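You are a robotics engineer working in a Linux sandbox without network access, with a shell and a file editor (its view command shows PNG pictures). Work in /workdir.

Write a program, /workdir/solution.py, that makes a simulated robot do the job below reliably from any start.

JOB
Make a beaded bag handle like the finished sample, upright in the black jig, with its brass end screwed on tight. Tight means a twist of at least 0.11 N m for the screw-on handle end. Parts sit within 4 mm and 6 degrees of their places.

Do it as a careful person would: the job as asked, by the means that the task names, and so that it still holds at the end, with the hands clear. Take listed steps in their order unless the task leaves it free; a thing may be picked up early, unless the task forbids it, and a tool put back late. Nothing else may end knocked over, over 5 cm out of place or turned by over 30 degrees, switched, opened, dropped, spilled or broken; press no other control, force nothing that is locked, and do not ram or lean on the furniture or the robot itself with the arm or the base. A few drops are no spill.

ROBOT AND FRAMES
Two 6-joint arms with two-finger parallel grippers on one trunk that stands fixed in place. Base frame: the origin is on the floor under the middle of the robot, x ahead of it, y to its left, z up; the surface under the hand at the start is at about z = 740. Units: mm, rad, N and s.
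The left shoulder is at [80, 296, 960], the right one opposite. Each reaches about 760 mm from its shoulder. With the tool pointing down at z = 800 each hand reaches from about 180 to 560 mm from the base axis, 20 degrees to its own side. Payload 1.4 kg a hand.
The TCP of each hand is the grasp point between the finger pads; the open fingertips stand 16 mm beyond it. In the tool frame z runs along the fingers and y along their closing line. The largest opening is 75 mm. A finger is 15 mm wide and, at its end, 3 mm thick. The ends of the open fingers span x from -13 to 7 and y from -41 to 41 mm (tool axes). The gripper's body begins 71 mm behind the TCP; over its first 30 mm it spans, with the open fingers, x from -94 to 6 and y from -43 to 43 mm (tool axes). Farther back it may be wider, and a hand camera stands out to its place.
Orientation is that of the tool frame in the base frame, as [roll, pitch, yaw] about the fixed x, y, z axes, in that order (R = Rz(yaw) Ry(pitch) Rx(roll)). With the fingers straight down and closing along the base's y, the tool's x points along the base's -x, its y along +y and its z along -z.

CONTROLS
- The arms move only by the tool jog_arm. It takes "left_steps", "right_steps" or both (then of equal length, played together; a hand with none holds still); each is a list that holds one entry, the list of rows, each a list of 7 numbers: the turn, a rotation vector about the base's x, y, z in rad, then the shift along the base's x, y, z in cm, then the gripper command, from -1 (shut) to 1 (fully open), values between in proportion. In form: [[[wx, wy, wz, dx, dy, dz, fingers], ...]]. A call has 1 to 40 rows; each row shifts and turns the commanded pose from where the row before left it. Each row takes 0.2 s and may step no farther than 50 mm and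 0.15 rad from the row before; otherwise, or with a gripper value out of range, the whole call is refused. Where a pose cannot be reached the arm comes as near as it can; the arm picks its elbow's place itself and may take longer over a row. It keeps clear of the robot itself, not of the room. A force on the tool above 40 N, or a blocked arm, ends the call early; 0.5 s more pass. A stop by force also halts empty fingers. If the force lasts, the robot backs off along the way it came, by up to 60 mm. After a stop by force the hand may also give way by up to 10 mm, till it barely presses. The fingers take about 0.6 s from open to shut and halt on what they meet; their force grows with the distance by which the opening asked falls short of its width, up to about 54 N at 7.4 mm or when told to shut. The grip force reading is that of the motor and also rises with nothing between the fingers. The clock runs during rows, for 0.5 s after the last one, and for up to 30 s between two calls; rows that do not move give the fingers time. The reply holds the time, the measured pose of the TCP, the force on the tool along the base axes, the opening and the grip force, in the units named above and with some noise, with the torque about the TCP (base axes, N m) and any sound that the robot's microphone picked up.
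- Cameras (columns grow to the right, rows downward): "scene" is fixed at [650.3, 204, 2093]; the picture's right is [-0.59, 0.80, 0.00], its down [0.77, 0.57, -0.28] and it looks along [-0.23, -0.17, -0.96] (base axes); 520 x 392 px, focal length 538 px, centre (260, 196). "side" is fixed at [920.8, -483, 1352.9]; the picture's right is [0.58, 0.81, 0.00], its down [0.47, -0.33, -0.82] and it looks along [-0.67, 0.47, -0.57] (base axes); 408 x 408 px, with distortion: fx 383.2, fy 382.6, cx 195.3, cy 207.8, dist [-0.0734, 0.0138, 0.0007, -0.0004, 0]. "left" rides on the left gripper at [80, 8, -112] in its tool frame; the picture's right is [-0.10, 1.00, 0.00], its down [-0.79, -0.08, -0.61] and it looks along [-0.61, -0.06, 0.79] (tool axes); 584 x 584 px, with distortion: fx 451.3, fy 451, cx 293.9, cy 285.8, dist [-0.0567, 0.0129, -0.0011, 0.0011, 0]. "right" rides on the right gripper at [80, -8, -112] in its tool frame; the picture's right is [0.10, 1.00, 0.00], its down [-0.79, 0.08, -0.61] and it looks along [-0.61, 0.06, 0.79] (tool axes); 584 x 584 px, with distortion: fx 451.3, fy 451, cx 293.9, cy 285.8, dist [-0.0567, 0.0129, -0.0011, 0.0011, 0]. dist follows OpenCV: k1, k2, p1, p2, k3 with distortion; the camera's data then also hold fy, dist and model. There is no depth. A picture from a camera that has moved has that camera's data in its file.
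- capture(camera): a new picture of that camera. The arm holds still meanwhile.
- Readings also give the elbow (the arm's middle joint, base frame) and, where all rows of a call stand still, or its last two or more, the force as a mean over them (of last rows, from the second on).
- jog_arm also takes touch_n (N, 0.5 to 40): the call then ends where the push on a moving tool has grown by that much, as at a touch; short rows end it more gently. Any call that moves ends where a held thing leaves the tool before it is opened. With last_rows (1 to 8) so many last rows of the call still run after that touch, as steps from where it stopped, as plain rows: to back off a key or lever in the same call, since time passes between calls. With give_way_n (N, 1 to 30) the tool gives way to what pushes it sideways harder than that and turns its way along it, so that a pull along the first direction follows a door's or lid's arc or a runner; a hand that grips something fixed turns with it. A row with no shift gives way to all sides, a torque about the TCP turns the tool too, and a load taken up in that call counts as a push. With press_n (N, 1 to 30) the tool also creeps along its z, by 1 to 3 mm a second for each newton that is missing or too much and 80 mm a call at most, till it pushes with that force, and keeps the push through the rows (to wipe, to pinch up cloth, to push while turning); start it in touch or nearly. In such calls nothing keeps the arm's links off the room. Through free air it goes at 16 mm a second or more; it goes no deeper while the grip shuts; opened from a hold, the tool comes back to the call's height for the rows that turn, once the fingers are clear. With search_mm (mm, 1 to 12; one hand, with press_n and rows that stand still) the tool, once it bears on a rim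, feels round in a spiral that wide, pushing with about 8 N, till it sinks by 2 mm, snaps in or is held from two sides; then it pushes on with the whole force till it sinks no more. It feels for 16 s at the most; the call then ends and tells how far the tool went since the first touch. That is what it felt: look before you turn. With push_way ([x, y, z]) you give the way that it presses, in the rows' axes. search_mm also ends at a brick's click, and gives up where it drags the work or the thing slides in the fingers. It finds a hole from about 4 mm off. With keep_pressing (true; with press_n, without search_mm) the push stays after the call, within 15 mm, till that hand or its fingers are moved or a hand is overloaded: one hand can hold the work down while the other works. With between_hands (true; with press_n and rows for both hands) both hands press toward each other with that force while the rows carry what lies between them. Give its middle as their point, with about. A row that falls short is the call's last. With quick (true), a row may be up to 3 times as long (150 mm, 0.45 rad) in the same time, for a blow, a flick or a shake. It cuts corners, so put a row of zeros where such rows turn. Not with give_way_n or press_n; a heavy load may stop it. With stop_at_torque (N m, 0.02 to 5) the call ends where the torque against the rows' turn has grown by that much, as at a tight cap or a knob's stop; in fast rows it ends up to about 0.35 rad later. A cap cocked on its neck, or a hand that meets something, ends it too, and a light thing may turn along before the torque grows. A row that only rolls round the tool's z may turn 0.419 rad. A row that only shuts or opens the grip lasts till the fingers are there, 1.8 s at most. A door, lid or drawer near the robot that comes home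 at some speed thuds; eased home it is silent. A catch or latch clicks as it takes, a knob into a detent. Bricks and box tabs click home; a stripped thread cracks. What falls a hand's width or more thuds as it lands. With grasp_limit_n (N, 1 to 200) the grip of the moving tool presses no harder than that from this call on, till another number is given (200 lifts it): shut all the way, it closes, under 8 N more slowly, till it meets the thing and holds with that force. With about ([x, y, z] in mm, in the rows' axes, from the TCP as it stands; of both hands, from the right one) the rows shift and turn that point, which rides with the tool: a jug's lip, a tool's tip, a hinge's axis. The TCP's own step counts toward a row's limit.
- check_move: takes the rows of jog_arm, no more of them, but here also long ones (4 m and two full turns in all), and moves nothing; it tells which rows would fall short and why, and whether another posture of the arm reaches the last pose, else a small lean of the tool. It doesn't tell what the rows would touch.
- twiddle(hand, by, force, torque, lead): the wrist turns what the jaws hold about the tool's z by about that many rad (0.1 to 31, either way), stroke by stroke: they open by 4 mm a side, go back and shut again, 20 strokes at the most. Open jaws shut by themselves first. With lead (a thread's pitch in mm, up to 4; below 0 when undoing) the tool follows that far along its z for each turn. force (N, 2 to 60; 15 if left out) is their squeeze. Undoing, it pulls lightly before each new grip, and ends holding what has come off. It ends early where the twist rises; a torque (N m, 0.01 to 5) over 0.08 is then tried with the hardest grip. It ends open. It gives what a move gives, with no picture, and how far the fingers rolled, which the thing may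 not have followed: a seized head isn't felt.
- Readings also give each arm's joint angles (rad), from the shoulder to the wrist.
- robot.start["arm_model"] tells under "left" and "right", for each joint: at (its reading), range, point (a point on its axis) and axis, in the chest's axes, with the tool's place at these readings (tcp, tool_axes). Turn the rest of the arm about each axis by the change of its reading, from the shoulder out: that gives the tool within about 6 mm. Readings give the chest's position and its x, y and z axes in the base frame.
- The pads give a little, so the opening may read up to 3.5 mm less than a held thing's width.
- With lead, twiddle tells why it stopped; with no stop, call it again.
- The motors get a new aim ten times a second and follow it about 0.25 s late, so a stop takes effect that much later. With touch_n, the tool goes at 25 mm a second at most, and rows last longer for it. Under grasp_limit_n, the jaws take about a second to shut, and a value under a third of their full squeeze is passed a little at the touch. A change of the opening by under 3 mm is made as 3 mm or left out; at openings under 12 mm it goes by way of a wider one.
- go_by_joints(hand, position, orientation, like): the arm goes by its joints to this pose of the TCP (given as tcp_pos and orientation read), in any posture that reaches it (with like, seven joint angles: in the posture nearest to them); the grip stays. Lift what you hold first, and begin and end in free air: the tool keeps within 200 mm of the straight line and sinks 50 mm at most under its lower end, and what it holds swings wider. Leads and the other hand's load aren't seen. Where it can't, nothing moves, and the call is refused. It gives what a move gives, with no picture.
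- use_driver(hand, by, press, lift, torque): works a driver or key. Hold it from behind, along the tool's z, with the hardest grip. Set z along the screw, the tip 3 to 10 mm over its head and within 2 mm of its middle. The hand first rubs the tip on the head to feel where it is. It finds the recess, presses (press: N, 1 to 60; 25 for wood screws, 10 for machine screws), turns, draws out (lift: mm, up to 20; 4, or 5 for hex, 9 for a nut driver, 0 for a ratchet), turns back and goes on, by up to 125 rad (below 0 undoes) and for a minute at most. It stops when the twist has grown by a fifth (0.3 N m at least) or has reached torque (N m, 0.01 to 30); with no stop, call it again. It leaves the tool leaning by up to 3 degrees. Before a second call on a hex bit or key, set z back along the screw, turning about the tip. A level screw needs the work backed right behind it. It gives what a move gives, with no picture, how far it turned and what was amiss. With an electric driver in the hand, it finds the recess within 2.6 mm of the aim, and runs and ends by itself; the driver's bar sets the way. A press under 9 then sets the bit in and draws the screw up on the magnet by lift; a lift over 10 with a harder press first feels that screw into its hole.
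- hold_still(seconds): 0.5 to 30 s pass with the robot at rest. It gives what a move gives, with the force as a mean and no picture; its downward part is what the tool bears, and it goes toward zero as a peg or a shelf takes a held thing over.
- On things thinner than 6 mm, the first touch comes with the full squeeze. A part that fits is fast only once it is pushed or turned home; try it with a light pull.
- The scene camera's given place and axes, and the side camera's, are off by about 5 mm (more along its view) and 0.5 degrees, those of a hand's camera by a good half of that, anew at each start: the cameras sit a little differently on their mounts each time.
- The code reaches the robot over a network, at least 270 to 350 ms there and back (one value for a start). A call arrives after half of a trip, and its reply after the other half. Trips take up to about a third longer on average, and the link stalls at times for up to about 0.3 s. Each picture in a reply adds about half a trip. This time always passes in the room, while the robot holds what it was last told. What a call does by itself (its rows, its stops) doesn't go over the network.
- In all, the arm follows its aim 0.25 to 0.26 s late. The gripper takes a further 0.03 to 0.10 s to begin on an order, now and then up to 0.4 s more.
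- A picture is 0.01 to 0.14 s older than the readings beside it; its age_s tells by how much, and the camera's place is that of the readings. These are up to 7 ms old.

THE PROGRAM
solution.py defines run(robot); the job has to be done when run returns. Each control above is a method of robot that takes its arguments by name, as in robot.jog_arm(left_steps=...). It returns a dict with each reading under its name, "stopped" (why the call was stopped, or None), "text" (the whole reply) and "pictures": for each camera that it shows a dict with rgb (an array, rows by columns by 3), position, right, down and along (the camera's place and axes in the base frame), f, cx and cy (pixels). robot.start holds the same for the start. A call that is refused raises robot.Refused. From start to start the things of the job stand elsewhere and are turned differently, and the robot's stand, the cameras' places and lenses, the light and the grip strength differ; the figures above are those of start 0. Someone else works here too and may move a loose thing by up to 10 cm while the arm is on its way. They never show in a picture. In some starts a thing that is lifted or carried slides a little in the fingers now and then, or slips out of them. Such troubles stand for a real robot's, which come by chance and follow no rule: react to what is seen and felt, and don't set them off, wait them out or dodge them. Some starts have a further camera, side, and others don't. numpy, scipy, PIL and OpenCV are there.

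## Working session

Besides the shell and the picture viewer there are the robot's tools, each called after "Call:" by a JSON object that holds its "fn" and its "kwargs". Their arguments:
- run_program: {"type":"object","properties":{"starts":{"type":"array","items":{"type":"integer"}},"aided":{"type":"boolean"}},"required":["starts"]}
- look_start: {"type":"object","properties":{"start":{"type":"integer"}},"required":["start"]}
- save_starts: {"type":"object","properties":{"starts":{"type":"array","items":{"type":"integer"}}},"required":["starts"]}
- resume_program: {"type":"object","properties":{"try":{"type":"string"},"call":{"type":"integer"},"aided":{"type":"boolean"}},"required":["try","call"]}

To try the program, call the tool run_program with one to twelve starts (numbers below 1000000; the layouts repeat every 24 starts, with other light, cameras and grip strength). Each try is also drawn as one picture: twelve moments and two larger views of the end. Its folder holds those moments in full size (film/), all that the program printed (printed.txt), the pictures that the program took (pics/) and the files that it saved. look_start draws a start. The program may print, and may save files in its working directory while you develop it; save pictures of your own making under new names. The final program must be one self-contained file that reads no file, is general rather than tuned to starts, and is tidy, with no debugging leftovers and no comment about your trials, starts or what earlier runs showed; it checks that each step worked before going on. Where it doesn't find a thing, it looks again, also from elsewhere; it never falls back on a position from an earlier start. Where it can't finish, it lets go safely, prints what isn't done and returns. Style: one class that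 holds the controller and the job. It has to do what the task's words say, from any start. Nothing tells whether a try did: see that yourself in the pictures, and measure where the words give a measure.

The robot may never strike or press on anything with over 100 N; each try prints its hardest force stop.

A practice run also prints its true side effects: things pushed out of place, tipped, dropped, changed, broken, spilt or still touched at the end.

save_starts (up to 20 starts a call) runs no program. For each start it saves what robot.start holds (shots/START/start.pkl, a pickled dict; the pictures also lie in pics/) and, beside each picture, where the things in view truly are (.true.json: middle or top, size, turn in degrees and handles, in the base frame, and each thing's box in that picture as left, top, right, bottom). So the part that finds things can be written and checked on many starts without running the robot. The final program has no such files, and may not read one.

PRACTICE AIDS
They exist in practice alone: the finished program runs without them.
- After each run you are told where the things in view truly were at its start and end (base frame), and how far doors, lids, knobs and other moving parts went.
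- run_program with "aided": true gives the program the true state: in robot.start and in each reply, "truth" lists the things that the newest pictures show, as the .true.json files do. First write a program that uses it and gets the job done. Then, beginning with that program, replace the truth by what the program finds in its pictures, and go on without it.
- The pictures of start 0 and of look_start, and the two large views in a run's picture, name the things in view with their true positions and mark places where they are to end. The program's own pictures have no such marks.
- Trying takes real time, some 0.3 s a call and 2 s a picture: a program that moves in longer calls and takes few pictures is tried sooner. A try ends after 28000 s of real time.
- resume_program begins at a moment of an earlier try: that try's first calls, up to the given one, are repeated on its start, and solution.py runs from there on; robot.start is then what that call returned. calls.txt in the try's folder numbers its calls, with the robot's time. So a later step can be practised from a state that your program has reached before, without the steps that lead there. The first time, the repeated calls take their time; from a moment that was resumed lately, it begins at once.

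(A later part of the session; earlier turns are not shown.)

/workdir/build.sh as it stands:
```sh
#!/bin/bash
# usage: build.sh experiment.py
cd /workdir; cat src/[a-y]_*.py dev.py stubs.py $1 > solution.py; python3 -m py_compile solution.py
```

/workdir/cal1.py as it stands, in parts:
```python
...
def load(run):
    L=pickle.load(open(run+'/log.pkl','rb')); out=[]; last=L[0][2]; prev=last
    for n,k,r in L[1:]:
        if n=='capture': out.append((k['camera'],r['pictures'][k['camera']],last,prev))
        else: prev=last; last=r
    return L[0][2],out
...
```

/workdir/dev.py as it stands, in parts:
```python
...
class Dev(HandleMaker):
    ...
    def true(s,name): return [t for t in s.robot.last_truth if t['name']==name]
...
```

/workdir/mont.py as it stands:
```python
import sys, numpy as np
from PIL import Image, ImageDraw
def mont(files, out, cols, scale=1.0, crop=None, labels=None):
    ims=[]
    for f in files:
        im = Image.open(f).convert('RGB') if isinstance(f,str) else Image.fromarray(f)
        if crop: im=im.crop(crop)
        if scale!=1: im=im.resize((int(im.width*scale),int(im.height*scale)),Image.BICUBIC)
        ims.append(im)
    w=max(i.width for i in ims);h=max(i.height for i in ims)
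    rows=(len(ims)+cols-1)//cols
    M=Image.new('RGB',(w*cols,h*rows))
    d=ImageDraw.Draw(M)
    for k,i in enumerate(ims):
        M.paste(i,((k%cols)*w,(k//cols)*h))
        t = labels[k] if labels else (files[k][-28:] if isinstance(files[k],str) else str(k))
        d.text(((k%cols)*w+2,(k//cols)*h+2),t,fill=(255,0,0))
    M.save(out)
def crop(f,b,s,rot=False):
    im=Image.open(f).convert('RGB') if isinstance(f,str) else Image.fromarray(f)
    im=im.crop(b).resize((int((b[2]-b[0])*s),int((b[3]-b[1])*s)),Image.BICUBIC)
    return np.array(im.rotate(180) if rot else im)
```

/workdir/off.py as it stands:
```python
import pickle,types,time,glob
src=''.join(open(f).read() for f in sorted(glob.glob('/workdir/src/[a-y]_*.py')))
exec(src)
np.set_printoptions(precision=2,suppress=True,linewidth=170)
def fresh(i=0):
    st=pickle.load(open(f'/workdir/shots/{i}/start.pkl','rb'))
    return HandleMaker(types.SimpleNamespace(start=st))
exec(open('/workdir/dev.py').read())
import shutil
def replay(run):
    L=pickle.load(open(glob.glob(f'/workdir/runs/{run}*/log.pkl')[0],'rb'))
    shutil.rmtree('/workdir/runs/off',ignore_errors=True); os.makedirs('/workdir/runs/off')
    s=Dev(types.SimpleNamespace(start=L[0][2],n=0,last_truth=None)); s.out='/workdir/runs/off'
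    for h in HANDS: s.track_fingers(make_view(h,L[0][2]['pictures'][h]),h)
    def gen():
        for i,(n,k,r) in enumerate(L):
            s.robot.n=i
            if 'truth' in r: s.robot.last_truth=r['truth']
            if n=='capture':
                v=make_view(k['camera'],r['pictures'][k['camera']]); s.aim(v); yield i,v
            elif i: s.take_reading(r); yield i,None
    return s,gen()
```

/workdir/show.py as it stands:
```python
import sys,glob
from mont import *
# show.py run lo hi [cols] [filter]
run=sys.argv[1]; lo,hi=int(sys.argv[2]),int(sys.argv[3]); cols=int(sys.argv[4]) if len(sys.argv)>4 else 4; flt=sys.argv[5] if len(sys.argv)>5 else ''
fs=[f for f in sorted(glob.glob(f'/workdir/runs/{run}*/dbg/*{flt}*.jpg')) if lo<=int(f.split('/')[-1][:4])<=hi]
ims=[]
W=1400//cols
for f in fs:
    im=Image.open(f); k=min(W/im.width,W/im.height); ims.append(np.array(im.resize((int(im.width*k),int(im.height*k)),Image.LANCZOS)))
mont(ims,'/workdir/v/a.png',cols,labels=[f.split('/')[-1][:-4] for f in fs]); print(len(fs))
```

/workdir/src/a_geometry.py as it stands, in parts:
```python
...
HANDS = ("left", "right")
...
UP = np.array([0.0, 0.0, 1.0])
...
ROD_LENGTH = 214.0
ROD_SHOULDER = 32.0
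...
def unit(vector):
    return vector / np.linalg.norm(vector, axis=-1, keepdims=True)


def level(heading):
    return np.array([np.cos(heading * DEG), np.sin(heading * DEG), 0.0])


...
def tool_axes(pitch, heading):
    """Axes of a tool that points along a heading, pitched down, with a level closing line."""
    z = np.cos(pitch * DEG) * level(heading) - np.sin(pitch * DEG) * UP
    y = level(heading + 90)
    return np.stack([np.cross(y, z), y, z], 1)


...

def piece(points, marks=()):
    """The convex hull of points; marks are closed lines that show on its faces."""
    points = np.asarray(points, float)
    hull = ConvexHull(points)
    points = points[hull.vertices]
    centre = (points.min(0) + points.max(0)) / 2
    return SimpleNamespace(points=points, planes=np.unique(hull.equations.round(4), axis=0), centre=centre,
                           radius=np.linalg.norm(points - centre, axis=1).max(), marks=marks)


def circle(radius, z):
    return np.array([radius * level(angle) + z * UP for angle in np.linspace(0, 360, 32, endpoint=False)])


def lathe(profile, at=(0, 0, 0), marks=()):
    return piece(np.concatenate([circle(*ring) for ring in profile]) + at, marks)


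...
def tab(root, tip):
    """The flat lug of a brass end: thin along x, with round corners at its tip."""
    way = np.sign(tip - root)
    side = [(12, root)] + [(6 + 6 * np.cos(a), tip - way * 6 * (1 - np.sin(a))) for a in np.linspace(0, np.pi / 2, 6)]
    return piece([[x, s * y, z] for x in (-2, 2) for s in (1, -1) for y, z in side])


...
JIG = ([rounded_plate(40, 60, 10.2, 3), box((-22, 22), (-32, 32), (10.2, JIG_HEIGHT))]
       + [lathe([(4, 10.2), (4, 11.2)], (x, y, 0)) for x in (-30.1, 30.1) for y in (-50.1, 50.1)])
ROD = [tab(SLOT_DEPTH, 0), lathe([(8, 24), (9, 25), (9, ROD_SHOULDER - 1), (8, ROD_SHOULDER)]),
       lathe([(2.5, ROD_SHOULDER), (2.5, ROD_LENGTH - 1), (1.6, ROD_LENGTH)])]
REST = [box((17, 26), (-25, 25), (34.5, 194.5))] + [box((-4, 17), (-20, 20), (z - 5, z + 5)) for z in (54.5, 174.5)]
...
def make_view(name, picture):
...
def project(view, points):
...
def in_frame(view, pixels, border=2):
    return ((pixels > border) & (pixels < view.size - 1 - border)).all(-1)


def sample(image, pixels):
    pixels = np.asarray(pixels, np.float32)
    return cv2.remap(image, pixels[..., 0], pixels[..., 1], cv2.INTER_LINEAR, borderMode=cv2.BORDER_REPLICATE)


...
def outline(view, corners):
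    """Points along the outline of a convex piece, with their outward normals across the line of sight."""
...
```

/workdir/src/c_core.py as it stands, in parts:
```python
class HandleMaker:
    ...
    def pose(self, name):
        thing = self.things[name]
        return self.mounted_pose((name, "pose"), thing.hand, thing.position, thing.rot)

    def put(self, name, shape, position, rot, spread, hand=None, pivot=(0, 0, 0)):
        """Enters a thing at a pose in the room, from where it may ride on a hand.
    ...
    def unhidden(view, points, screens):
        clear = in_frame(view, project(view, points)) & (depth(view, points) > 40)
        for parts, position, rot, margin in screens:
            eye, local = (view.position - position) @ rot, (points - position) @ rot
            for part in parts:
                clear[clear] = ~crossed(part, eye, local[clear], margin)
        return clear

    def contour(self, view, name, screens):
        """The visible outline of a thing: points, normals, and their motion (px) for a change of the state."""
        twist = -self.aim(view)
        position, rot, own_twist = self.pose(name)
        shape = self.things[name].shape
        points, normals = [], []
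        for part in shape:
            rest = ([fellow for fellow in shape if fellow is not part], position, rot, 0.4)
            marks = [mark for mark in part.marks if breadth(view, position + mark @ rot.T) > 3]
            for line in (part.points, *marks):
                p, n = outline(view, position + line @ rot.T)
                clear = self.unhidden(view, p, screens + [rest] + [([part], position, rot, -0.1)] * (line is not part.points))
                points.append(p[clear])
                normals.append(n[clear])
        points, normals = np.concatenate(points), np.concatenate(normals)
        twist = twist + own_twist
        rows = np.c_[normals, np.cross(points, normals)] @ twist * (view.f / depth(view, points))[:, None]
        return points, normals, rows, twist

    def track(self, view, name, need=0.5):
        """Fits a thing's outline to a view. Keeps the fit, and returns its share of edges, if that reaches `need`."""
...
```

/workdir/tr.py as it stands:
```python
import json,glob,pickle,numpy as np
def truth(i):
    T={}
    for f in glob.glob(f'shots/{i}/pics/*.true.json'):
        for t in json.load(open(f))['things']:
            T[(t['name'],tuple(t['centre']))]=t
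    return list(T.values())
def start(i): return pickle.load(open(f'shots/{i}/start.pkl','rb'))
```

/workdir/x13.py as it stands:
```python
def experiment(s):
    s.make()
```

```bash
cd /workdir && grep -v '^\[[0-9]*\] jog' runs/022_start25/dbg.txt | cut -c1-170 | head -70; wc -l runs/022_start25/dbg.txt; grep -n 'rod' runs/022_start25/dbg.txt | head -10 | cut -c1-400
```

```text
[0]   track left left fingers 0.66 (-1.00 n=469) px [ 3.9  15.03] pos [221.87 503.71 967.66] d [ 0.  0. -0.] z [-0.41 -0.33] yaw -180.0
[0]   track right right fingers 0.67 (-1.00 n=475) px [-11.6   -6.38] pos [268.59 -49.98 989.9 ] d [-0. -0.  0.] z [-0.16 -1.25] yaw -179.9
[4] SCAN left
[4]   track left jig 0.99 (0.99 n=186) px [-15.26  18.87] pos [546.88  -2.77 740.  ] d [-3.12 -2.77  0.  ] z [-0. -0.] yaw -0.4
[4]   track left teal bead 1 0.75 (0.74 n=148) px [-4.38 -0.17] pos [413.51 174.99 758.92] d [-0.49 -1.01  1.92] z [ 0.07 -0.  ] yaw 0.0
[4]   track left white bead 1 0.87 (0.87 n=126) px [-1.87  1.39] pos [473.06 166.15 760.11] d [ 0.06 -0.85  0.11] z [-0.1  -0.04] yaw -0.0
[4]   track left end 0.87 (0.86 n=71) px [-1.93 -0.37] pos [622.35 -90.53 739.49] d [-0.65 -0.53 -0.01] z [-0.09 -0.04] yaw -33.2
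[7]   track left jig 0.98 (0.98 n=229) px [2.79 0.28] pos [549.57  -0.41 740.  ] d [ 0.47  0.05 -0.  ] z [-0.  0.] yaw 0.1
[9]   track left jig 0.76 (0.77 n=302) px [ 1.9  -3.03] pos [549.55  -0.33 740.  ] d [-0.01  0.08  0.  ] z [-0.  0.] yaw 0.2
[11]   track left jig 0.95 (0.94 n=270) px [ 0.97 -0.77] pos [549.59  -0.22 740.  ] d [ 0.03  0.11 -0.  ] z [0. 0.] yaw 0.3
[13]   track left jig 0.94 (0.93 n=179) px [ 1.54 -0.49] pos [549.58  -0.22 740.  ] d [-0.01  0.01 -0.  ] z [0. 0.] yaw 0.2
[16]   track right jig 0.94 (0.94 n=236) px [-1.42 -9.37] pos [549.72  -0.18 740.  ] d [ 0.14  0.03 -0.  ] z [0. 0.] yaw 0.2
[18]   track right jig 0.68 (0.69 n=320) px [1.96 0.4 ] pos [549.88  -0.1  740.  ] d [ 0.16  0.08 -0.  ] z [-0.  0.] yaw 0.2
[20]   track right jig 0.92 (0.92 n=287) px [-2.19  2.1 ] pos [549.84  -0.22 740.  ] d [-0.04 -0.12  0.  ] z [-0.  0.] yaw 0.2
[22]   track right jig 0.81 (0.82 n=187) px [0.64 0.03] pos [549.8   -0.21 740.  ] d [-0.05  0.02  0.  ] z [-0.    0.01] yaw 0.2
[25]   track left teal bead 1 0.73 (0.70 n=135) px [ 1.1  -1.57] pos [412.9  175.02 759.17] d [ 0.04  0.05 -0.32] z [ 0.17 -0.03] yaw 0.0
[25]   track left white bead 1 0.85 (0.84 n=108) px [-0.35  0.26] pos [472.31 166.28 760.86] d [-0.19 -0.01  0.22] z [-0.08 -0.01] yaw -0.0
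[25] SCAN left
[25]   track left brown bead 1 0.73 (0.72 n=108) px [-1.18 -0.49] pos [421.62 229.33 758.68] d [-0.38 -0.67 -0.32] z [-0.11  0.06] yaw -0.0
[25]   track left brown bead 2 0.72 (0.69 n=99) px [-1.04 -1.03] pos [496.87 329.21 759.37] d [-1.13 -0.79  0.37] z [-0.03 -0.02] yaw 0.0
[25]   track left teal bead 2 0.72 (0.71 n=145) px [-1.44  0.14] pos [378.38 346.62 759.33] d [-0.62 -1.38  2.33] z [-0.01  0.08] yaw 0.0
[25]   track left white bead 2 0.88 (0.86 n=128) px [-0.12 -0.02] pos [370.87 292.9  760.45] d [-0.13 -0.1   0.45] z [ 0.11 -0.04] yaw -0.0
[25]   track left pink bead 1 0.90 (0.90 n=135) px [-1.31 -0.04] pos [354.57 184.48 761.11] d [-0.43 -0.52  1.11] z [-0.04 -0.06] yaw -0.0
[25]   track left pink bead 2 0.89 (0.87 n=128) px [-0.87 -0.75] pos [438.24 338.4  760.28] d [-0.76 -0.6   0.28] z [-0.11  0.1 ] yaw 0.0
[25]   track left orange bead 1 0.74 (0.74 n=117) px [ 0.09 -0.69] pos [489.41 275.13 763.04] d [-0.59  0.13  0.04] z [ 0.01 -0.02] yaw 0.0
[25]   track left yellow bead 1 0.62 (0.60 n=143) px [-0.47  0.39] pos [363.33 238.59 754.19] d [ 0.33 -0.41 -0.81] z [-0.06  0.05] yaw 0.0
[25]   track left blue bead 1 0.86 (0.86 n=119) px [0.15 0.29] pos [430.18 284.06 760.13] d [0.18 0.06 0.13] z [-0.02  0.09] yaw 0.0
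[27]   track right end 0.93 (0.96 n=73) px [0.8  0.47] pos [623.7  -89.15 739.51] d [-0.11  0.02  0.02] z [-0.03 -0.08] yaw -32.7
[27] SCAN right
[27]   track right rod 0.51 (0.51 n=194) px [0.2  0.99] pos [ 493.43 -289.15  765.85] d [ 0.71  0.18 -0.15] z [17.2  54.65] yaw 121.5
[29] SAMPLE
[31] SAMPLE
[31] FETCH rod
[33]   track right rod 0.00 (0.31 n=239) px [0. 0.] pos [ 493.43 -289.15  765.85] d [0. 0. 0.] z [17.2  54.65] yaw 121.5
[33] SCAN right
[33]   track right rod 0.00 (0.22 n=241) px [0. 0.] pos [ 492.72 -289.32  766.  ] d [0. 0. 0.] z [16.75 54.79] yaw 0.0
[35]   track right end 0.89 (0.90 n=87) px [-1.94 -1.07] pos [623.55 -89.27 739.49] d [ 0.05 -0.04 -0.02] z [ 0.01 -0.1 ] yaw -33.1
[35] SCAN right
[35]   track right rod 0.52 (0.50 n=206) px [0.29 0.72] pos [ 493.32 -289.07  765.76] d [ 0.6   0.25 -0.24] z [17.11 54.68] yaw 88.1
[37]   track right rod 0.00 (0.48 n=240) px [0. 0.] pos [ 493.32 -289.07  765.76] d [0. 0. 0.] z [17.11 54.68] yaw 88.1
[37] SCAN right
[37]   track right rod 0.00 (0.31 n=239) px [0. 0.] pos [ 492.72 -289.32  766.  ] d [0. 0. 0.] z [16.75 54.79] yaw 0.0
[39]   track right end 0.92 (0.92 n=75) px [0.18 0.28] pos [623.38 -89.31 739.5 ] d [-0.02  0.01  0.01] z [ 0.04 -0.08] yaw -33.1
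[39] SCAN right
[39]   track right rod 0.00 (0.45 n=220) px [0. 0.] pos [ 492.72 -289.32  766.  ] d [0. 0. 0.] z [16.75 54.79] yaw 0.0
[41] SCAN right
[43] SCAN right
[45] SCAN right
[45]   track right rod 0.60 (0.60 n=167) px [-1.82  0.47] pos [ 493.35 -289.99  765.44] d [ 0.63 -0.66 -0.56] z [16.63 54.83] yaw 93.0
[47]   track right rod 0.00 (0.42 n=240) px [0. 0.] pos [ 493.35 -289.99  765.44] d [0. 0. 0.] z [16.63 54.83] yaw 93.0
[47] SCAN right
[47]   track right rod 0.00 (0.30 n=239) px [0. 0.] pos [ 492.72 -289.32  766.  ] d [0. 0. 0.] z [16.75 54.79] yaw 0.0
[49]   track right end 0.82 (0.80 n=66) px [-0.34  0.44] pos [623.37 -89.33 739.5 ] d [ 0.02 -0.03 -0.  ] z [ 0.07 -0.08] yaw -33.0
[49] SCAN right
[49]   track right rod 0.00 (0.35 n=234) px [0. 0.] pos [ 492.72 -289.32  766.  ] d [0. 0. 0.] z [16.75 54.79] yaw 0.0
[51]   track left teal bead 1 0.81 (0.81 n=67) px [-0.44  0.51] pos [413.31 175.8  759.07] d [-0.24  0.1   0.78] z [ 0.15 -0.09] yaw 0.1
[51]   track left white bead 1 0.76 (0.76 n=131) px [-0.06  0.48] pos [472.37 166.94 761.65] d [-0.06  0.04  0.22] z [-0.08 -0.01] yaw -0.0
[51]   track left end 0.87 (0.87 n=71) px [ 0.1  -0.37] pos [623.39 -89.16 739.5 ] d [-0.05  0.06 -0.01] z [ 0.1  -0.08] yaw -33.1
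[51] SCAN left
[53]   track left teal bead 1 0.73 (0.72 n=142) px [-0.45  0.05] pos [413.16 175.84 759.57] d [-0.08  0.03  0.23] z [ 0.09 -0.08] yaw 0.1
[53]   track left white bead 1 0.74 (0.72 n=115) px [0.22 0.21] pos [472.29 166.86 761.69] d [-0.   -0.08 -0.17] z [-0.12 -0.07] yaw -0.0
[53]   track left pink bead 1 0.91 (0.91 n=141) px [ 0.11 -0.21] pos [354.36 184.63 761.3 ] d [-0.09  0.06  0.2 ] z [-0.05 -0.04] yaw 0.0
[53]   track left yellow bead 1 0.74 (0.74 n=86) px [ 1.01 -0.52] pos [362.79 238.74 755.68] d [-0.38  0.12  1.46] z [-0.1   0.09] yaw 0.0
[53] SCAN left
[55] SCAN left
[57]   track left teal bead 1 0.69 (0.66 n=141) px [0.36 0.54] pos [413.36 175.73 758.93] d [-0.04  0.04  0.13] z [ 0.14 -0.13] yaw 0.1
[57]   track left white bead 1 0.79 (0.79 n=112) px [0.04 0.08] pos [472.53 166.78 761.46] d [ 0.06 -0.01 -0.08] z [-0.13  0.01] yaw -0.0
[57]   track left brown bead 1 0.79 (0.81 n=115) px [ 0.06 -0.08] pos [422.03 229.76 759.01] d [-0.11  0.05  0.27] z [-0.2   0.04] yaw -0.0
[57]   track left brown bead 2 0.71 (0.70 n=110) px [-0.    0.05] pos [497.39 329.34 759.31] d [ 0.12  0.04 -0.19] z [-0.12 -0.05] yaw -0.0
[57]   track left teal bead 2 0.80 (0.80 n=41) px [-0.04  0.09] pos [378.69 346.85 759.24] d [ 0.05  0.04 -0.19] z [0.01 0.09] yaw -0.0
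1252 runs/022_start25/dbg.txt
46:[27]   track right rod 0.51 (0.51 n=194) px [0.2  0.99] pos [ 493.43 -289.15  765.85] d [ 0.71  0.18 -0.15] z [17.2  54.65] yaw 121.5
51:[31] FETCH rod
53:[33]   track right rod 0.00 (0.31 n=239) px [0. 0.] pos [ 493.43 -289.15  765.85] d [0. 0. 0.] z [17.2  54.65] yaw 121.5
55:[33]   track right rod 0.00 (0.22 n=241) px [0. 0.] pos [ 492.72 -289.32  766.  ] d [0. 0. 0.] z [16.75 54.79] yaw 0.0
59:[35]   track right rod 0.52 (0.50 n=206) px [0.29 0.72] pos [ 493.32 -289.07  765.76] d [ 0.6   0.25 -0.24] z [17.11 54.68] yaw 88.1
61:[37]   track right rod 0.00 (0.48 n=240) px [0. 0.] pos [ 493.32 -289.07  765.76] d [0. 0. 0.] z [17.11 54.68] yaw 88.1
63:[37]   track right rod 0.00 (0.31 n=239) px [0. 0.] pos [ 492.72 -289.32  766.  ] d [0. 0. 0.] z [16.75 54.79] yaw 0.0
67:[39]   track right rod 0.00 (0.45 n=220) px [0. 0.] pos [ 492.72 -289.32  766.  ] d [0. 0. 0.] z [16.75 54.79] yaw 0.0
74:[45]   track right rod 0.60 (0.60 n=167) px [-1.82  0.47] pos [ 493.35 -289.99  765.44] d [ 0.63 -0.66 -0.56] z [16.63 54.83] yaw 93.0
76:[47]   track right rod 0.00 (0.42 n=240) px [0. 0.] pos [ 493.35 -289.99  765.44] d [0. 0. 0.] z [16.63 54.83] yaw 93.0
```

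```bash
cd /workdir && python3 show.py 022_start25 25 48 3 rod
```

```text
10
```

View /workdir/v/a.png

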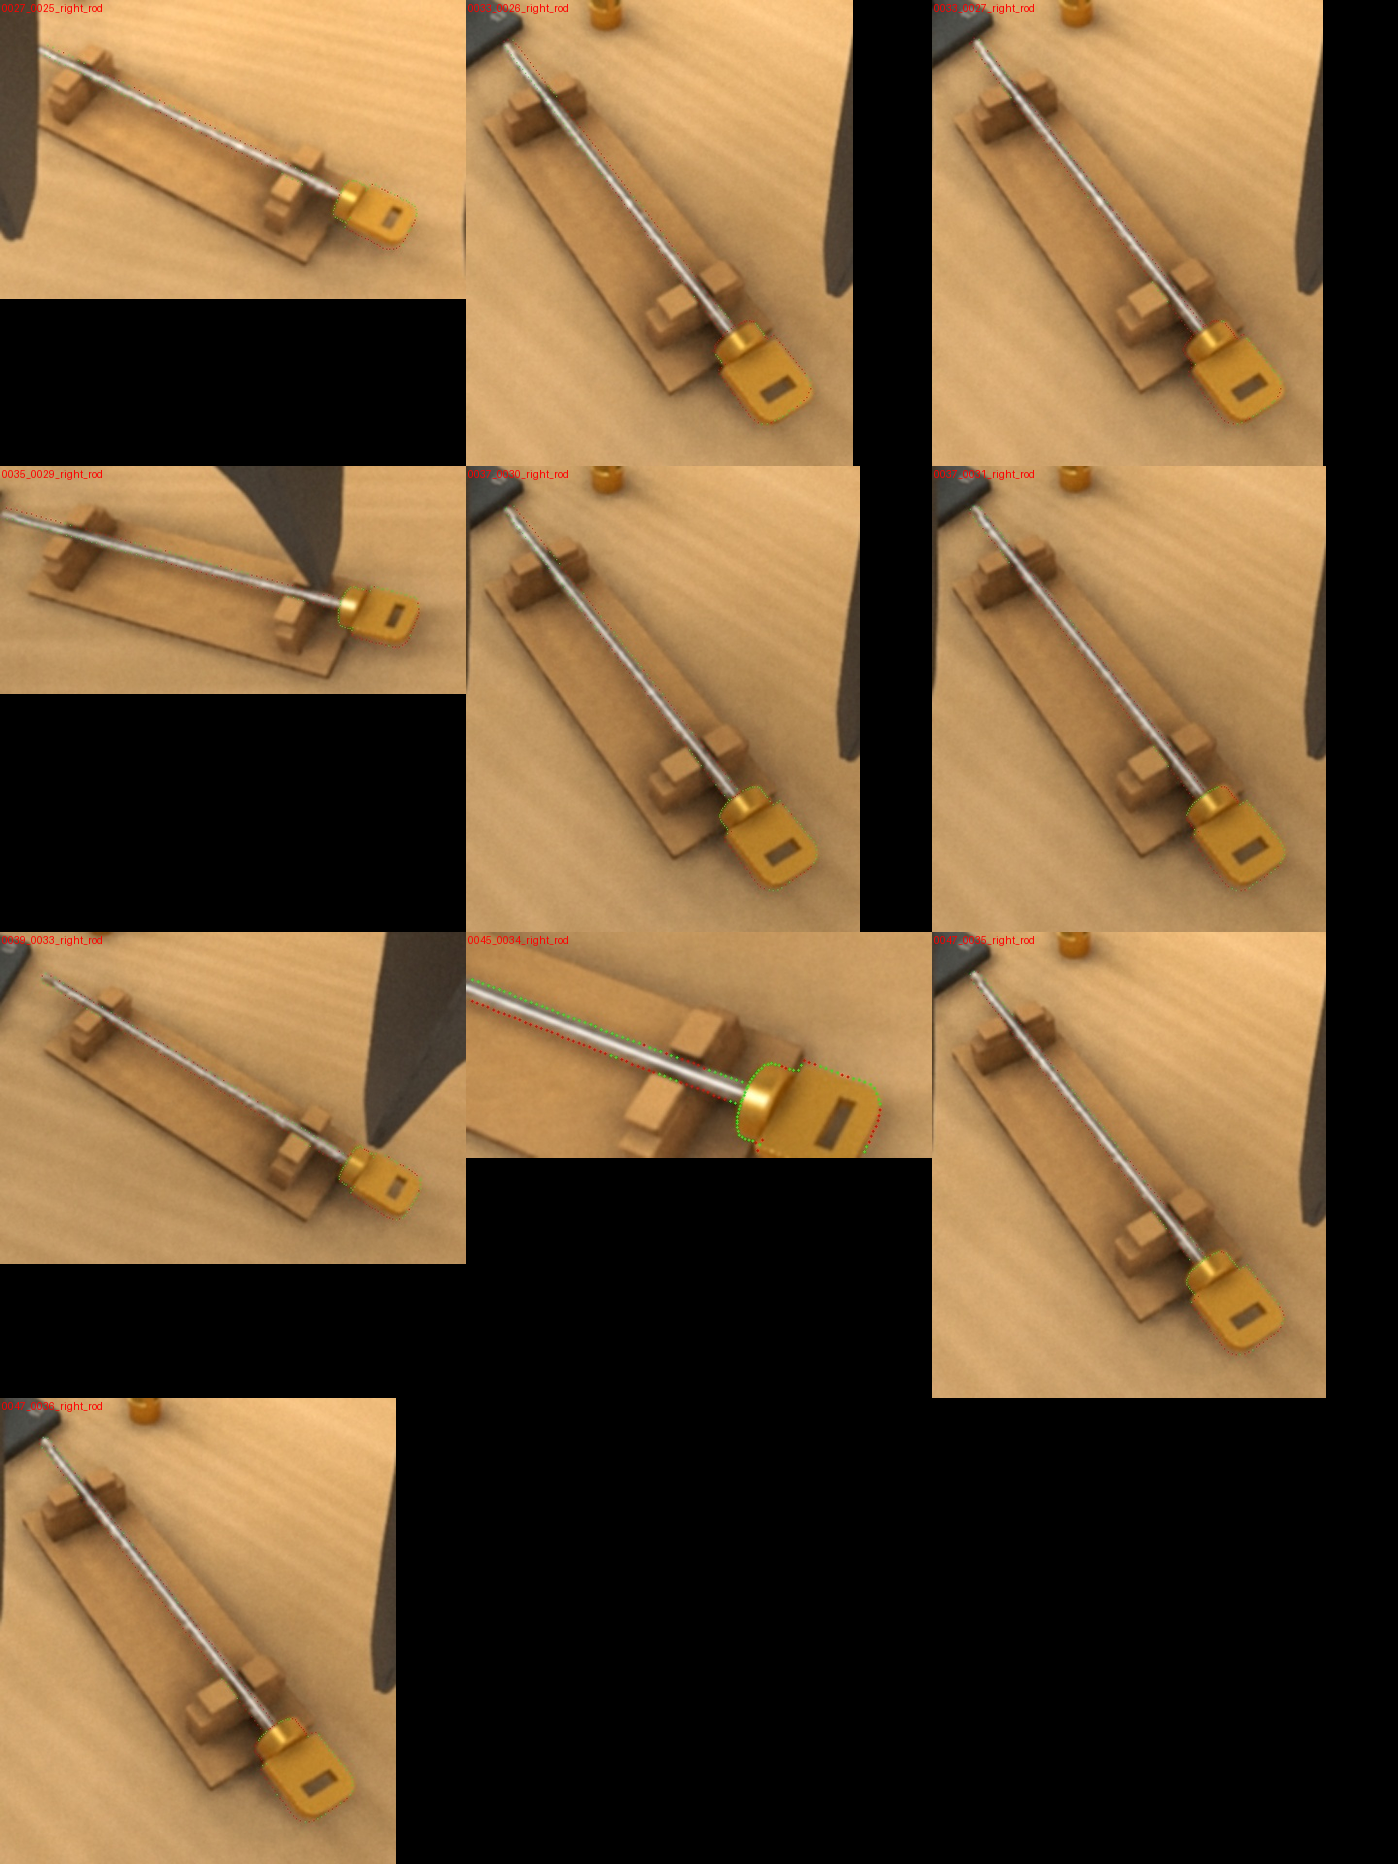

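```bash
cd /workdir && cat mont.py && cat > t1.py <<'E'
exec(open('off.py').read())
from tr import truth
from mont import *
ims=[];lab=[]
for i in range(40):
    st=pickle.load(open(f'shots/{i}/start.pkl','rb'))
    t=[t for t in truth(i) if t['name']=='handle rod'][0]
    R=tool_axes(0,t['yaw']-90); c=np.array(t['centre'])
    for cam in ('right',):
        v=make_view(cam,st['pictures'][cam])
        uv=project(v,c+np.outer(np.linspace(-107,107,9),R[:,2]))
        if in_frame(v,uv).sum()>=5:
            uv=uv[in_frame(v,uv)]
            lo=np.maximum(uv.min(0)-40,0).astype(int); hi=np.minimum(uv.max(0)+40,584).astype(int)
            im=v.rgb[lo[1]:hi[1],lo[0]:hi[0]][::-1,::-1]; k=345/max(im.shape[:2])
            ims.append(cv2.resize(im,None,fx=k,fy=k,interpolation=cv2.INTER_CUBIC)); lab.append(str(i))
print(len(ims)); mont(ims[:16],'v/a.png',4,labels=lab)
E
python3 t1.py
```

```text
import sys, numpy as np
from PIL import Image, ImageDraw
def mont(files, out, cols, scale=1.0, crop=None, labels=None):
    ims=[]
    for f in files:
        im = Image.open(f).convert('RGB') if isinstance(f,str) else Image.fromarray(f)
        if crop: im=im.crop(crop)
        if scale!=1: im=im.resize((int(im.width*scale),int(im.height*scale)),Image.BICUBIC)
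        ims.append(im)
    w=max(i.width for i in ims);h=max(i.height for i in ims)
    rows=(len(ims)+cols-1)//cols
    M=Image.new('RGB',(w*cols,h*rows))
    d=ImageDraw.Draw(M)
    for k,i in enumerate(ims):
        M.paste(i,((k%cols)*w,(k//cols)*h))
        t = labels[k] if labels else (files[k][-28:] if isinstance(files[k],str) else str(k))
        d.text(((k%cols)*w+2,(k//cols)*h+2),t,fill=(255,0,0))
    M.save(out)
def crop(f,b,s,rot=False):
    im=Image.open(f).convert('RGB') if isinstance(f,str) else Image.fromarray(f)
    im=im.crop(b).resize((int((b[2]-b[0])*s),int((b[3]-b[1])*s)),Image.BICUBIC)
    return np.array(im.rotate(180) if rot else im)
37
```

View /workdir/v/a.png

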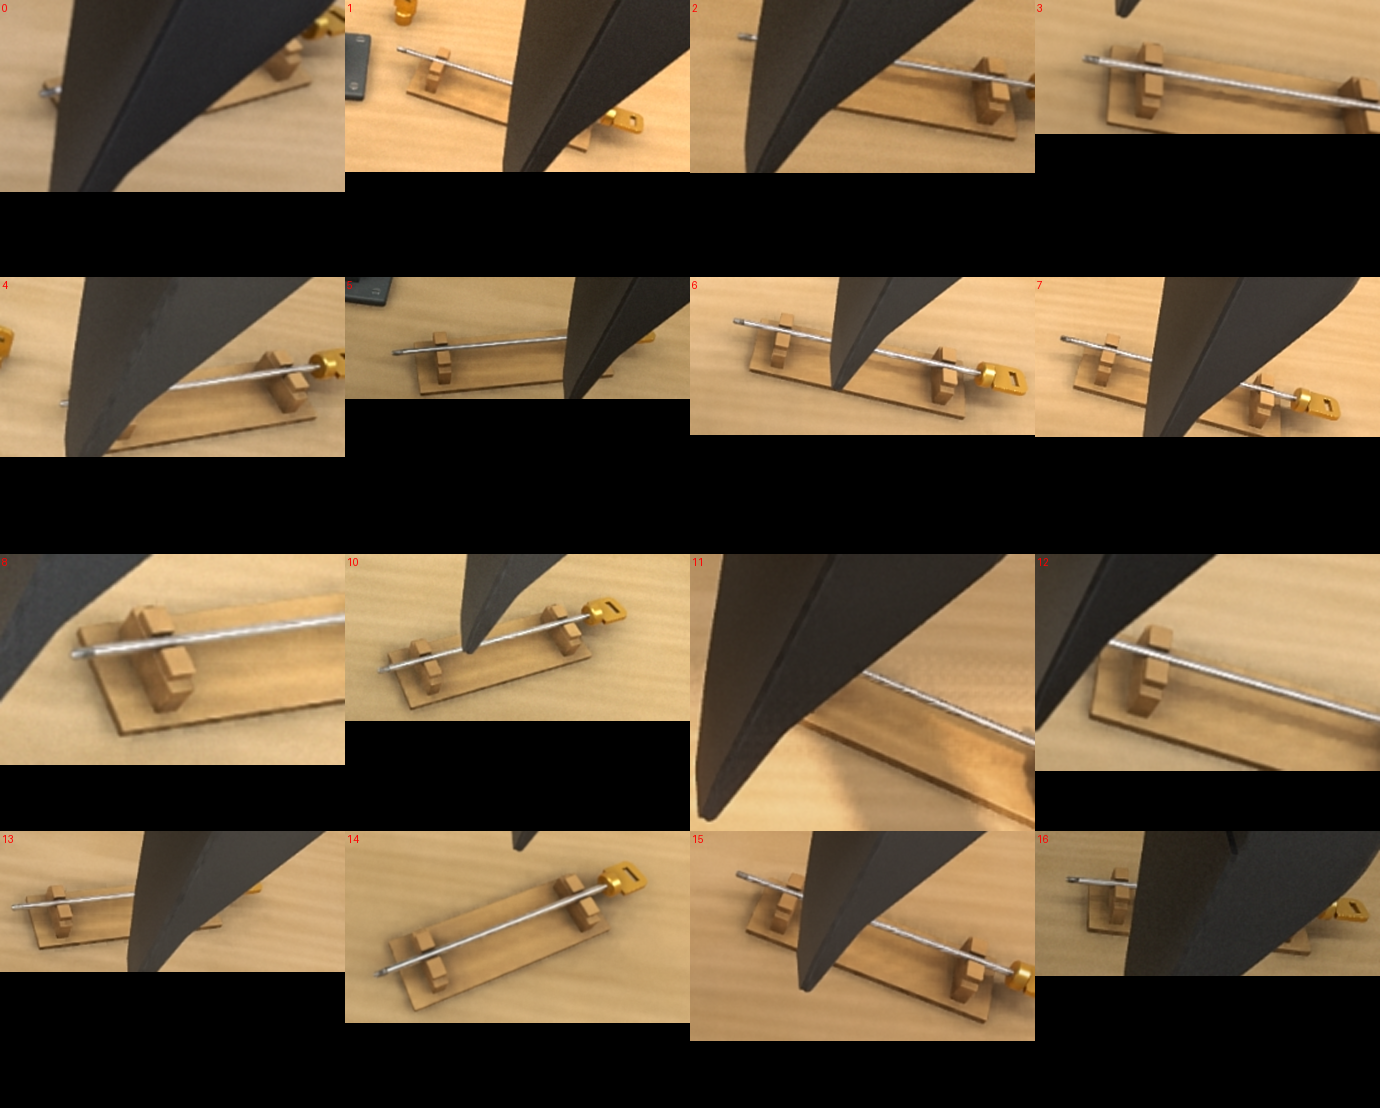

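```bash
cd /workdir && ls runs && cat > t2.py <<'E'
exec(open('off.py').read())
from mont import *
ims=[];lab=[]
for run in ('022_start25','022_start26'):
    s,gen=replay(run); s.draw=False; k=0
    s.put('jig',JIG,[550,0,740.],np.eye(3),[.1,.1,.1,.01,.01,.01])
    for i,v in gen:
        if v is None or v.name not in HANDS: continue
        if i<24: s.track(v,'jig'); continue
        if i>50: break
        t=s.true('handle rod')
        if not t or v.name!='right': continue
        t=t[0]; R=tool_axes(0,t['yaw']-90); c=np.array(t['centre']); p=c-107*R[:,2]
        s.put('rod',ROD[:2],p,R,[2,2,.2,.1,.1,.1]); s.track(v,'rod',0.3); p,R,_=s.pose('rod')
        # unwrap in plane across the line of sight
        zz=np.arange(-8,222,0.25); yy=np.arange(-16,16,0.25)
        mid=p+107*R[:,2]; n=unit(np.cross(R[:,2],mid-v.position)); n=n*np.sign(n@R[:,1])
        P=p+zz[None,:,None]*R[:,2]+yy[:,None,None]*np.where((zz<24)[:,None],R[:,1],n)[None]+ (zz<24)[None,:,None]*2*UP
        im=sample(v.rgb,project(v,P)).copy()
        for y in (-2.5,2.5): im[int((y+16)*4),160::8]=(255,0,0)
        for z in range(0,25,4): im[[0,1,2,-1,-2,-3],(z+8)*4]=(255,0,0)
        for y in range(-12,13,4): im[(y+16)*4,:4]=(255,0,0)
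        if in_frame(v,project(v,P[64,[30,400]])).all() and k<6: ims.append(cv2.resize(im,None,fx=1.5,fy=1.5)); lab.append('%s %d up%.2f'%(run,i,n[2])); k+=1
mont(ims[:9],'v/a.png',1,labels=lab)
E
python3 t2.py
```

```text
003_start8
004_start0
005_start0
005_start4
005_start9
006_start0
007_start0
007_start4
008_start9
009_start9
010_start17
010_start2
010_start9
011_start9
012_start9
013_start9
014_start17
014_start2
014_start9
015_start9
016_start9
017_start9
018_start9
019_start9
020_start9
021_start9
022_start25
022_start26
off
```

View /workdir/v/a.png

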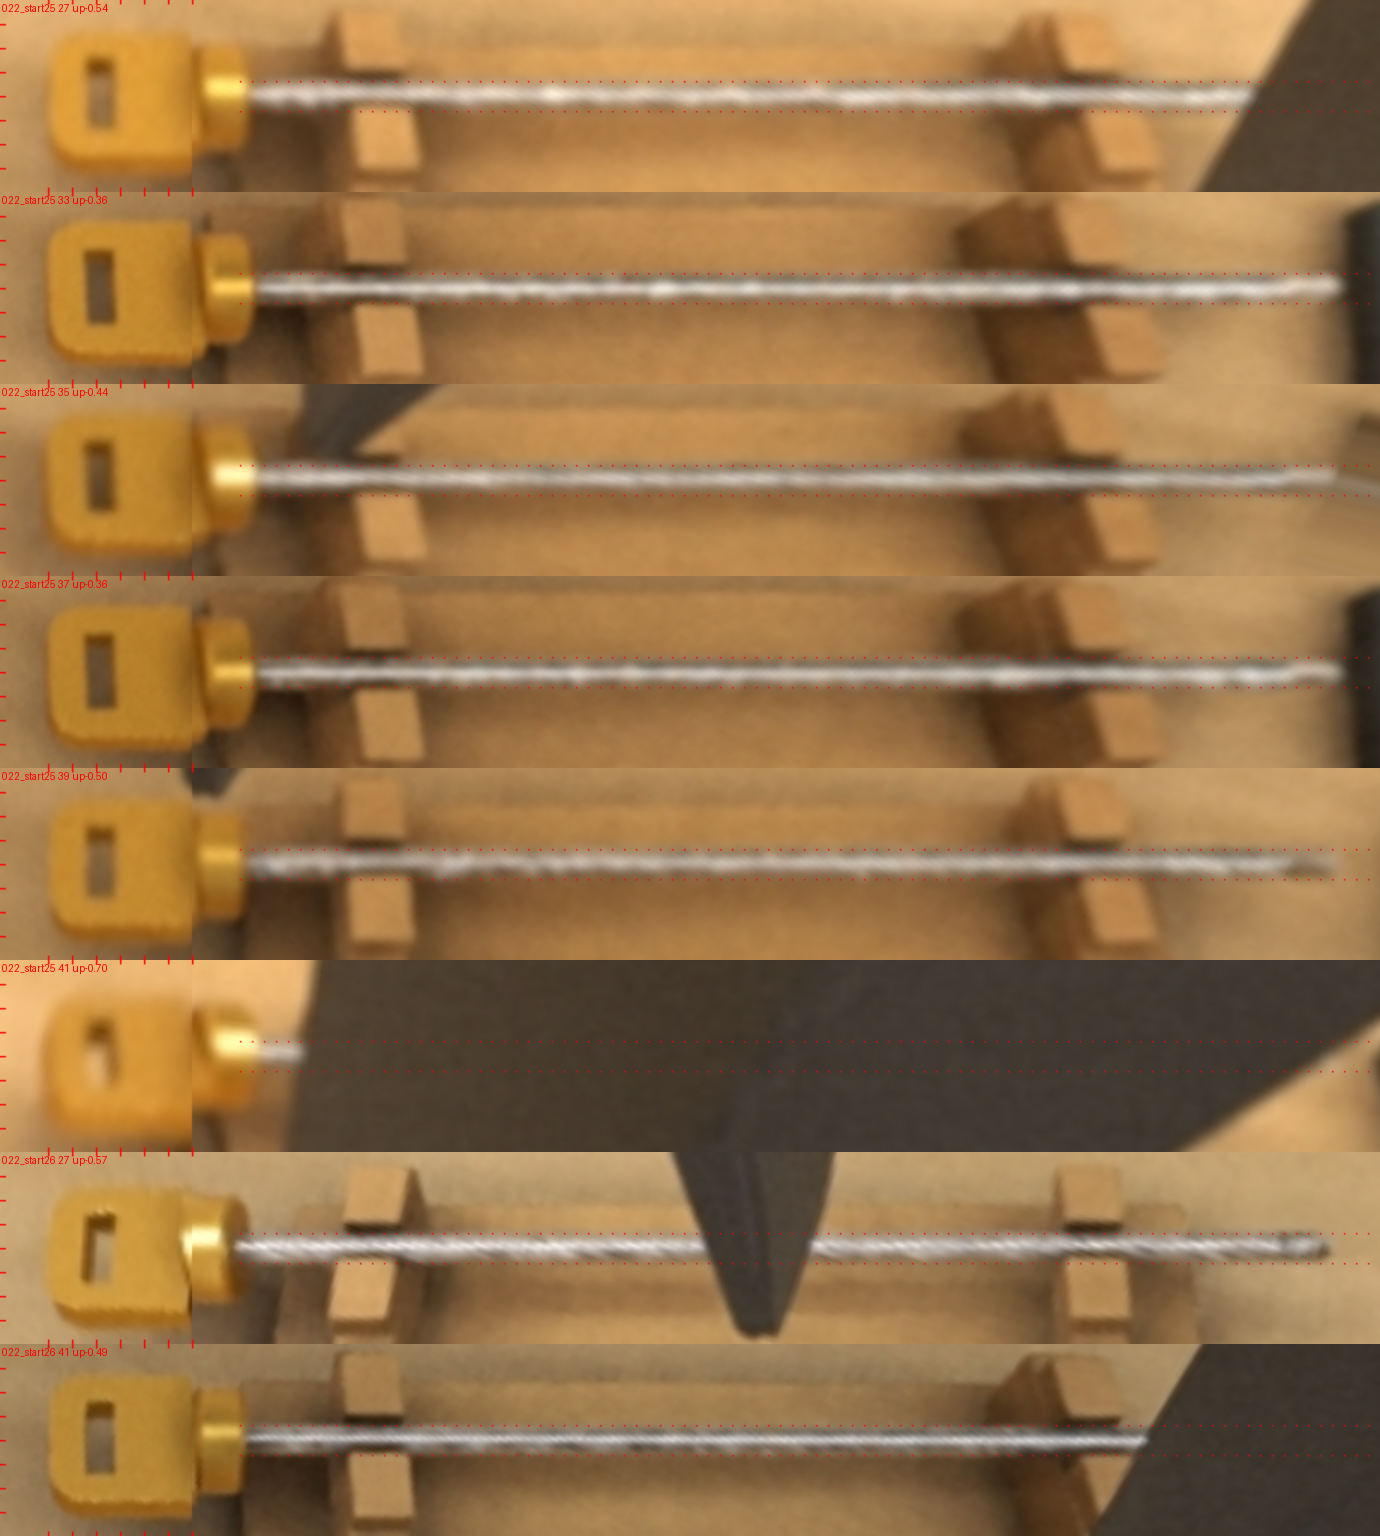

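```bash
cd /workdir && python3 - <<'E'
import re
p='src/a_geometry.py'; s=open(p).read()
s=s.replace('''def piece(points, marks=()):
    """The convex hull of points; marks are closed lines that show on its faces."""''','''def piece(points, marks=(), gleam=None):
    """The convex hull of points.

    Marks are closed lines that show on its faces. A gleam shows in place of its outline while it lies level."""''')
s=s.replace("radius=np.linalg.norm(points - centre, axis=1).max(), marks=marks)","radius=np.linalg.norm(points - centre, axis=1).max(), marks=marks, gleam=gleam)")
s=s.replace('''def lathe(profile, at=(0, 0, 0), marks=()):
    return piece(np.concatenate([circle(*ring) for ring in profile]) + at, marks)''','''def lathe(profile, at=(0, 0, 0), **looks):
    return piece(np.concatenate([circle(*ring) for ring in profile]) + at, **looks)''')
s=s.replace('''with round corners at its tip."""''','''with a window and round corners at its tip."""''')
s=s.replace('''    return piece([[x, s * y, z] for x in (-2, 2) for s in (1, -1) for y, z in side])''','''    windows = [np.array([[x, y, tip - way * z] for y in (-6, 6) for z in (6, 11)]) for x in (-2, 2)]
    return piece([[x, s * y, z] for x in (-2, 2) for s in (1, -1) for y, z in side], windows)''')
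s=s.replace('''       lathe([(2.5, ROD_SHOULDER), (2.5, ROD_LENGTH - 1), (1.6, ROD_LENGTH)])]''','''       lathe([(2.5, ROD_SHOULDER), (2.5, ROD_LENGTH - 1), (1.6, ROD_LENGTH)],
             gleam=np.r_[circle(1.2, ROD_SHOULDER), circle(1.2, ROD_LENGTH)])]''')
open(p,'w').write(s)
p='src/c_core.py'; s=open(p).read()
s=s.replace('''            for line in (part.points, *marks):
                p, n = outline(view, position + line @ rot.T)
                clear = self.unhidden(view, p, screens + [rest] + [([part], position, rot, -0.1)] * (line is not part.points))''','''            rim = part.points if part.gleam is None or abs(rot[2, 2]) > 0.7 else part.gleam
            for line in (rim, *marks):
                p, n = outline(view, position + line @ rot.T)
                clear = self.unhidden(view, p, screens + [rest] + [([part], position, rot, -0.1)] * (line is not rim))''')
open(p,'w').write(s)
E
./build.sh x13.py
```

```text
(no output)
```

Call:
{"fn": "run_program", "kwargs": {"starts": [25], "aided": true}}

```text
start 25: the program ran to its end; ended at 222 s after 113 calls; force stops 0; side effects: handle bead is still touched; picture: runs/023_start25/film.png
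truly, at the start (base frame, mm): handle rod middle [524.0, -187.0, 766.0], turned 163.0 degrees; small round bead middle [422.0, 230.0, 759.0], turned -99.0 degrees; drum bead middle [379.0, 348.0, 757.0], turned -99.0 degrees; round bead middle [473.0, 167.0, 760.0], turned -99.0 degrees; barrel bead middle [355.0, 185.0, 760.0], turned -99.0 degrees; large round bead middle [490.0, 275.0, 763.0], turned -99.0 degrees; barrel bead middle [439.0, 339.0, 760.0], turned -99.0 degrees; round bead middle [371.0, 293.0, 760.0], turned -99.0 degrees; drum bead middle [414.0, 176.0, 757.0], turned -99.0 degrees; small round bead middle [498.0, 330.0, 759.0], turned -99.0 degrees; screw-on handle end middle [623.0, -90.0, 759.0], turned -123.0 degrees; bicone bead middle [430.0, 284.0, 760.0], turned -99.0 degrees; disc bead middle [363.0, 239.0, 755.0], turned -99.0 degrees; rod rest middle [525.0, -180.0, 755.0], turned -107.0 degrees; bead board middle [426.0, 257.0, 748.0], turned -99.0 degrees
truly, at the end (base frame, mm): handle rod middle [550.0, 0.0, 859.0], turned 90.0 degrees; small round bead middle [543.0, 5.0, 1044.0], turned -120.0 degrees; drum bead middle [379.0, 348.0, 757.0], turned -99.0 degrees; round bead middle [473.0, 167.0, 760.0], turned -99.0 degrees; barrel bead middle [355.0, 185.0, 760.0], turned -99.0 degrees; large round bead middle [490.0, 275.0, 763.0], turned -99.0 degrees; barrel bead middle [438.0, 339.0, 760.0], turned -99.0 degrees; round bead middle [371.0, 293.0, 760.0], turned -99.0 degrees; drum bead middle [414.0, 176.0, 757.0], turned -99.0 degrees; small round bead middle [498.0, 330.0, 759.0], turned -99.0 degrees; screw-on handle end middle [623.0, -90.0, 759.0], turned -123.0 degrees; rod rest middle [525.0, -180.0, 755.0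], turned -107.0 degrees; bead board middle [426.0, 257.0, 748.0], turned -99.0 degrees; disc bead middle [363.0, 239.0, 755.0], turned -99.0 degrees; bicone bead middle [430.0, 284.0, 760.0], turned -99.0 degrees; sample handle middle [810.0, -130.0, 874.0], turned -90.0 degrees
~~~~~~~~~~^^^^^^^^^^^^^^^^^^^^^^^^^^^^^^^^^
  File "solution.py", line 1012, in set_in
    require(self.watch(other(hand), goal()[0] + 10 * UP, posts), "found no place to watch from")
    ~~~~~~~^^^^^^^^^^^^^^^^^^^^^^^^^^^^^^^^^^^^^^^^^^^^^^^^^^^^^^^^^^^^^^^^^^^^^^^^^^^^^^^^^^^^^
  File "solution.py", line 404, in require
    raise Setback(trouble)
<run_path>.Setback: found no place to watch from
```

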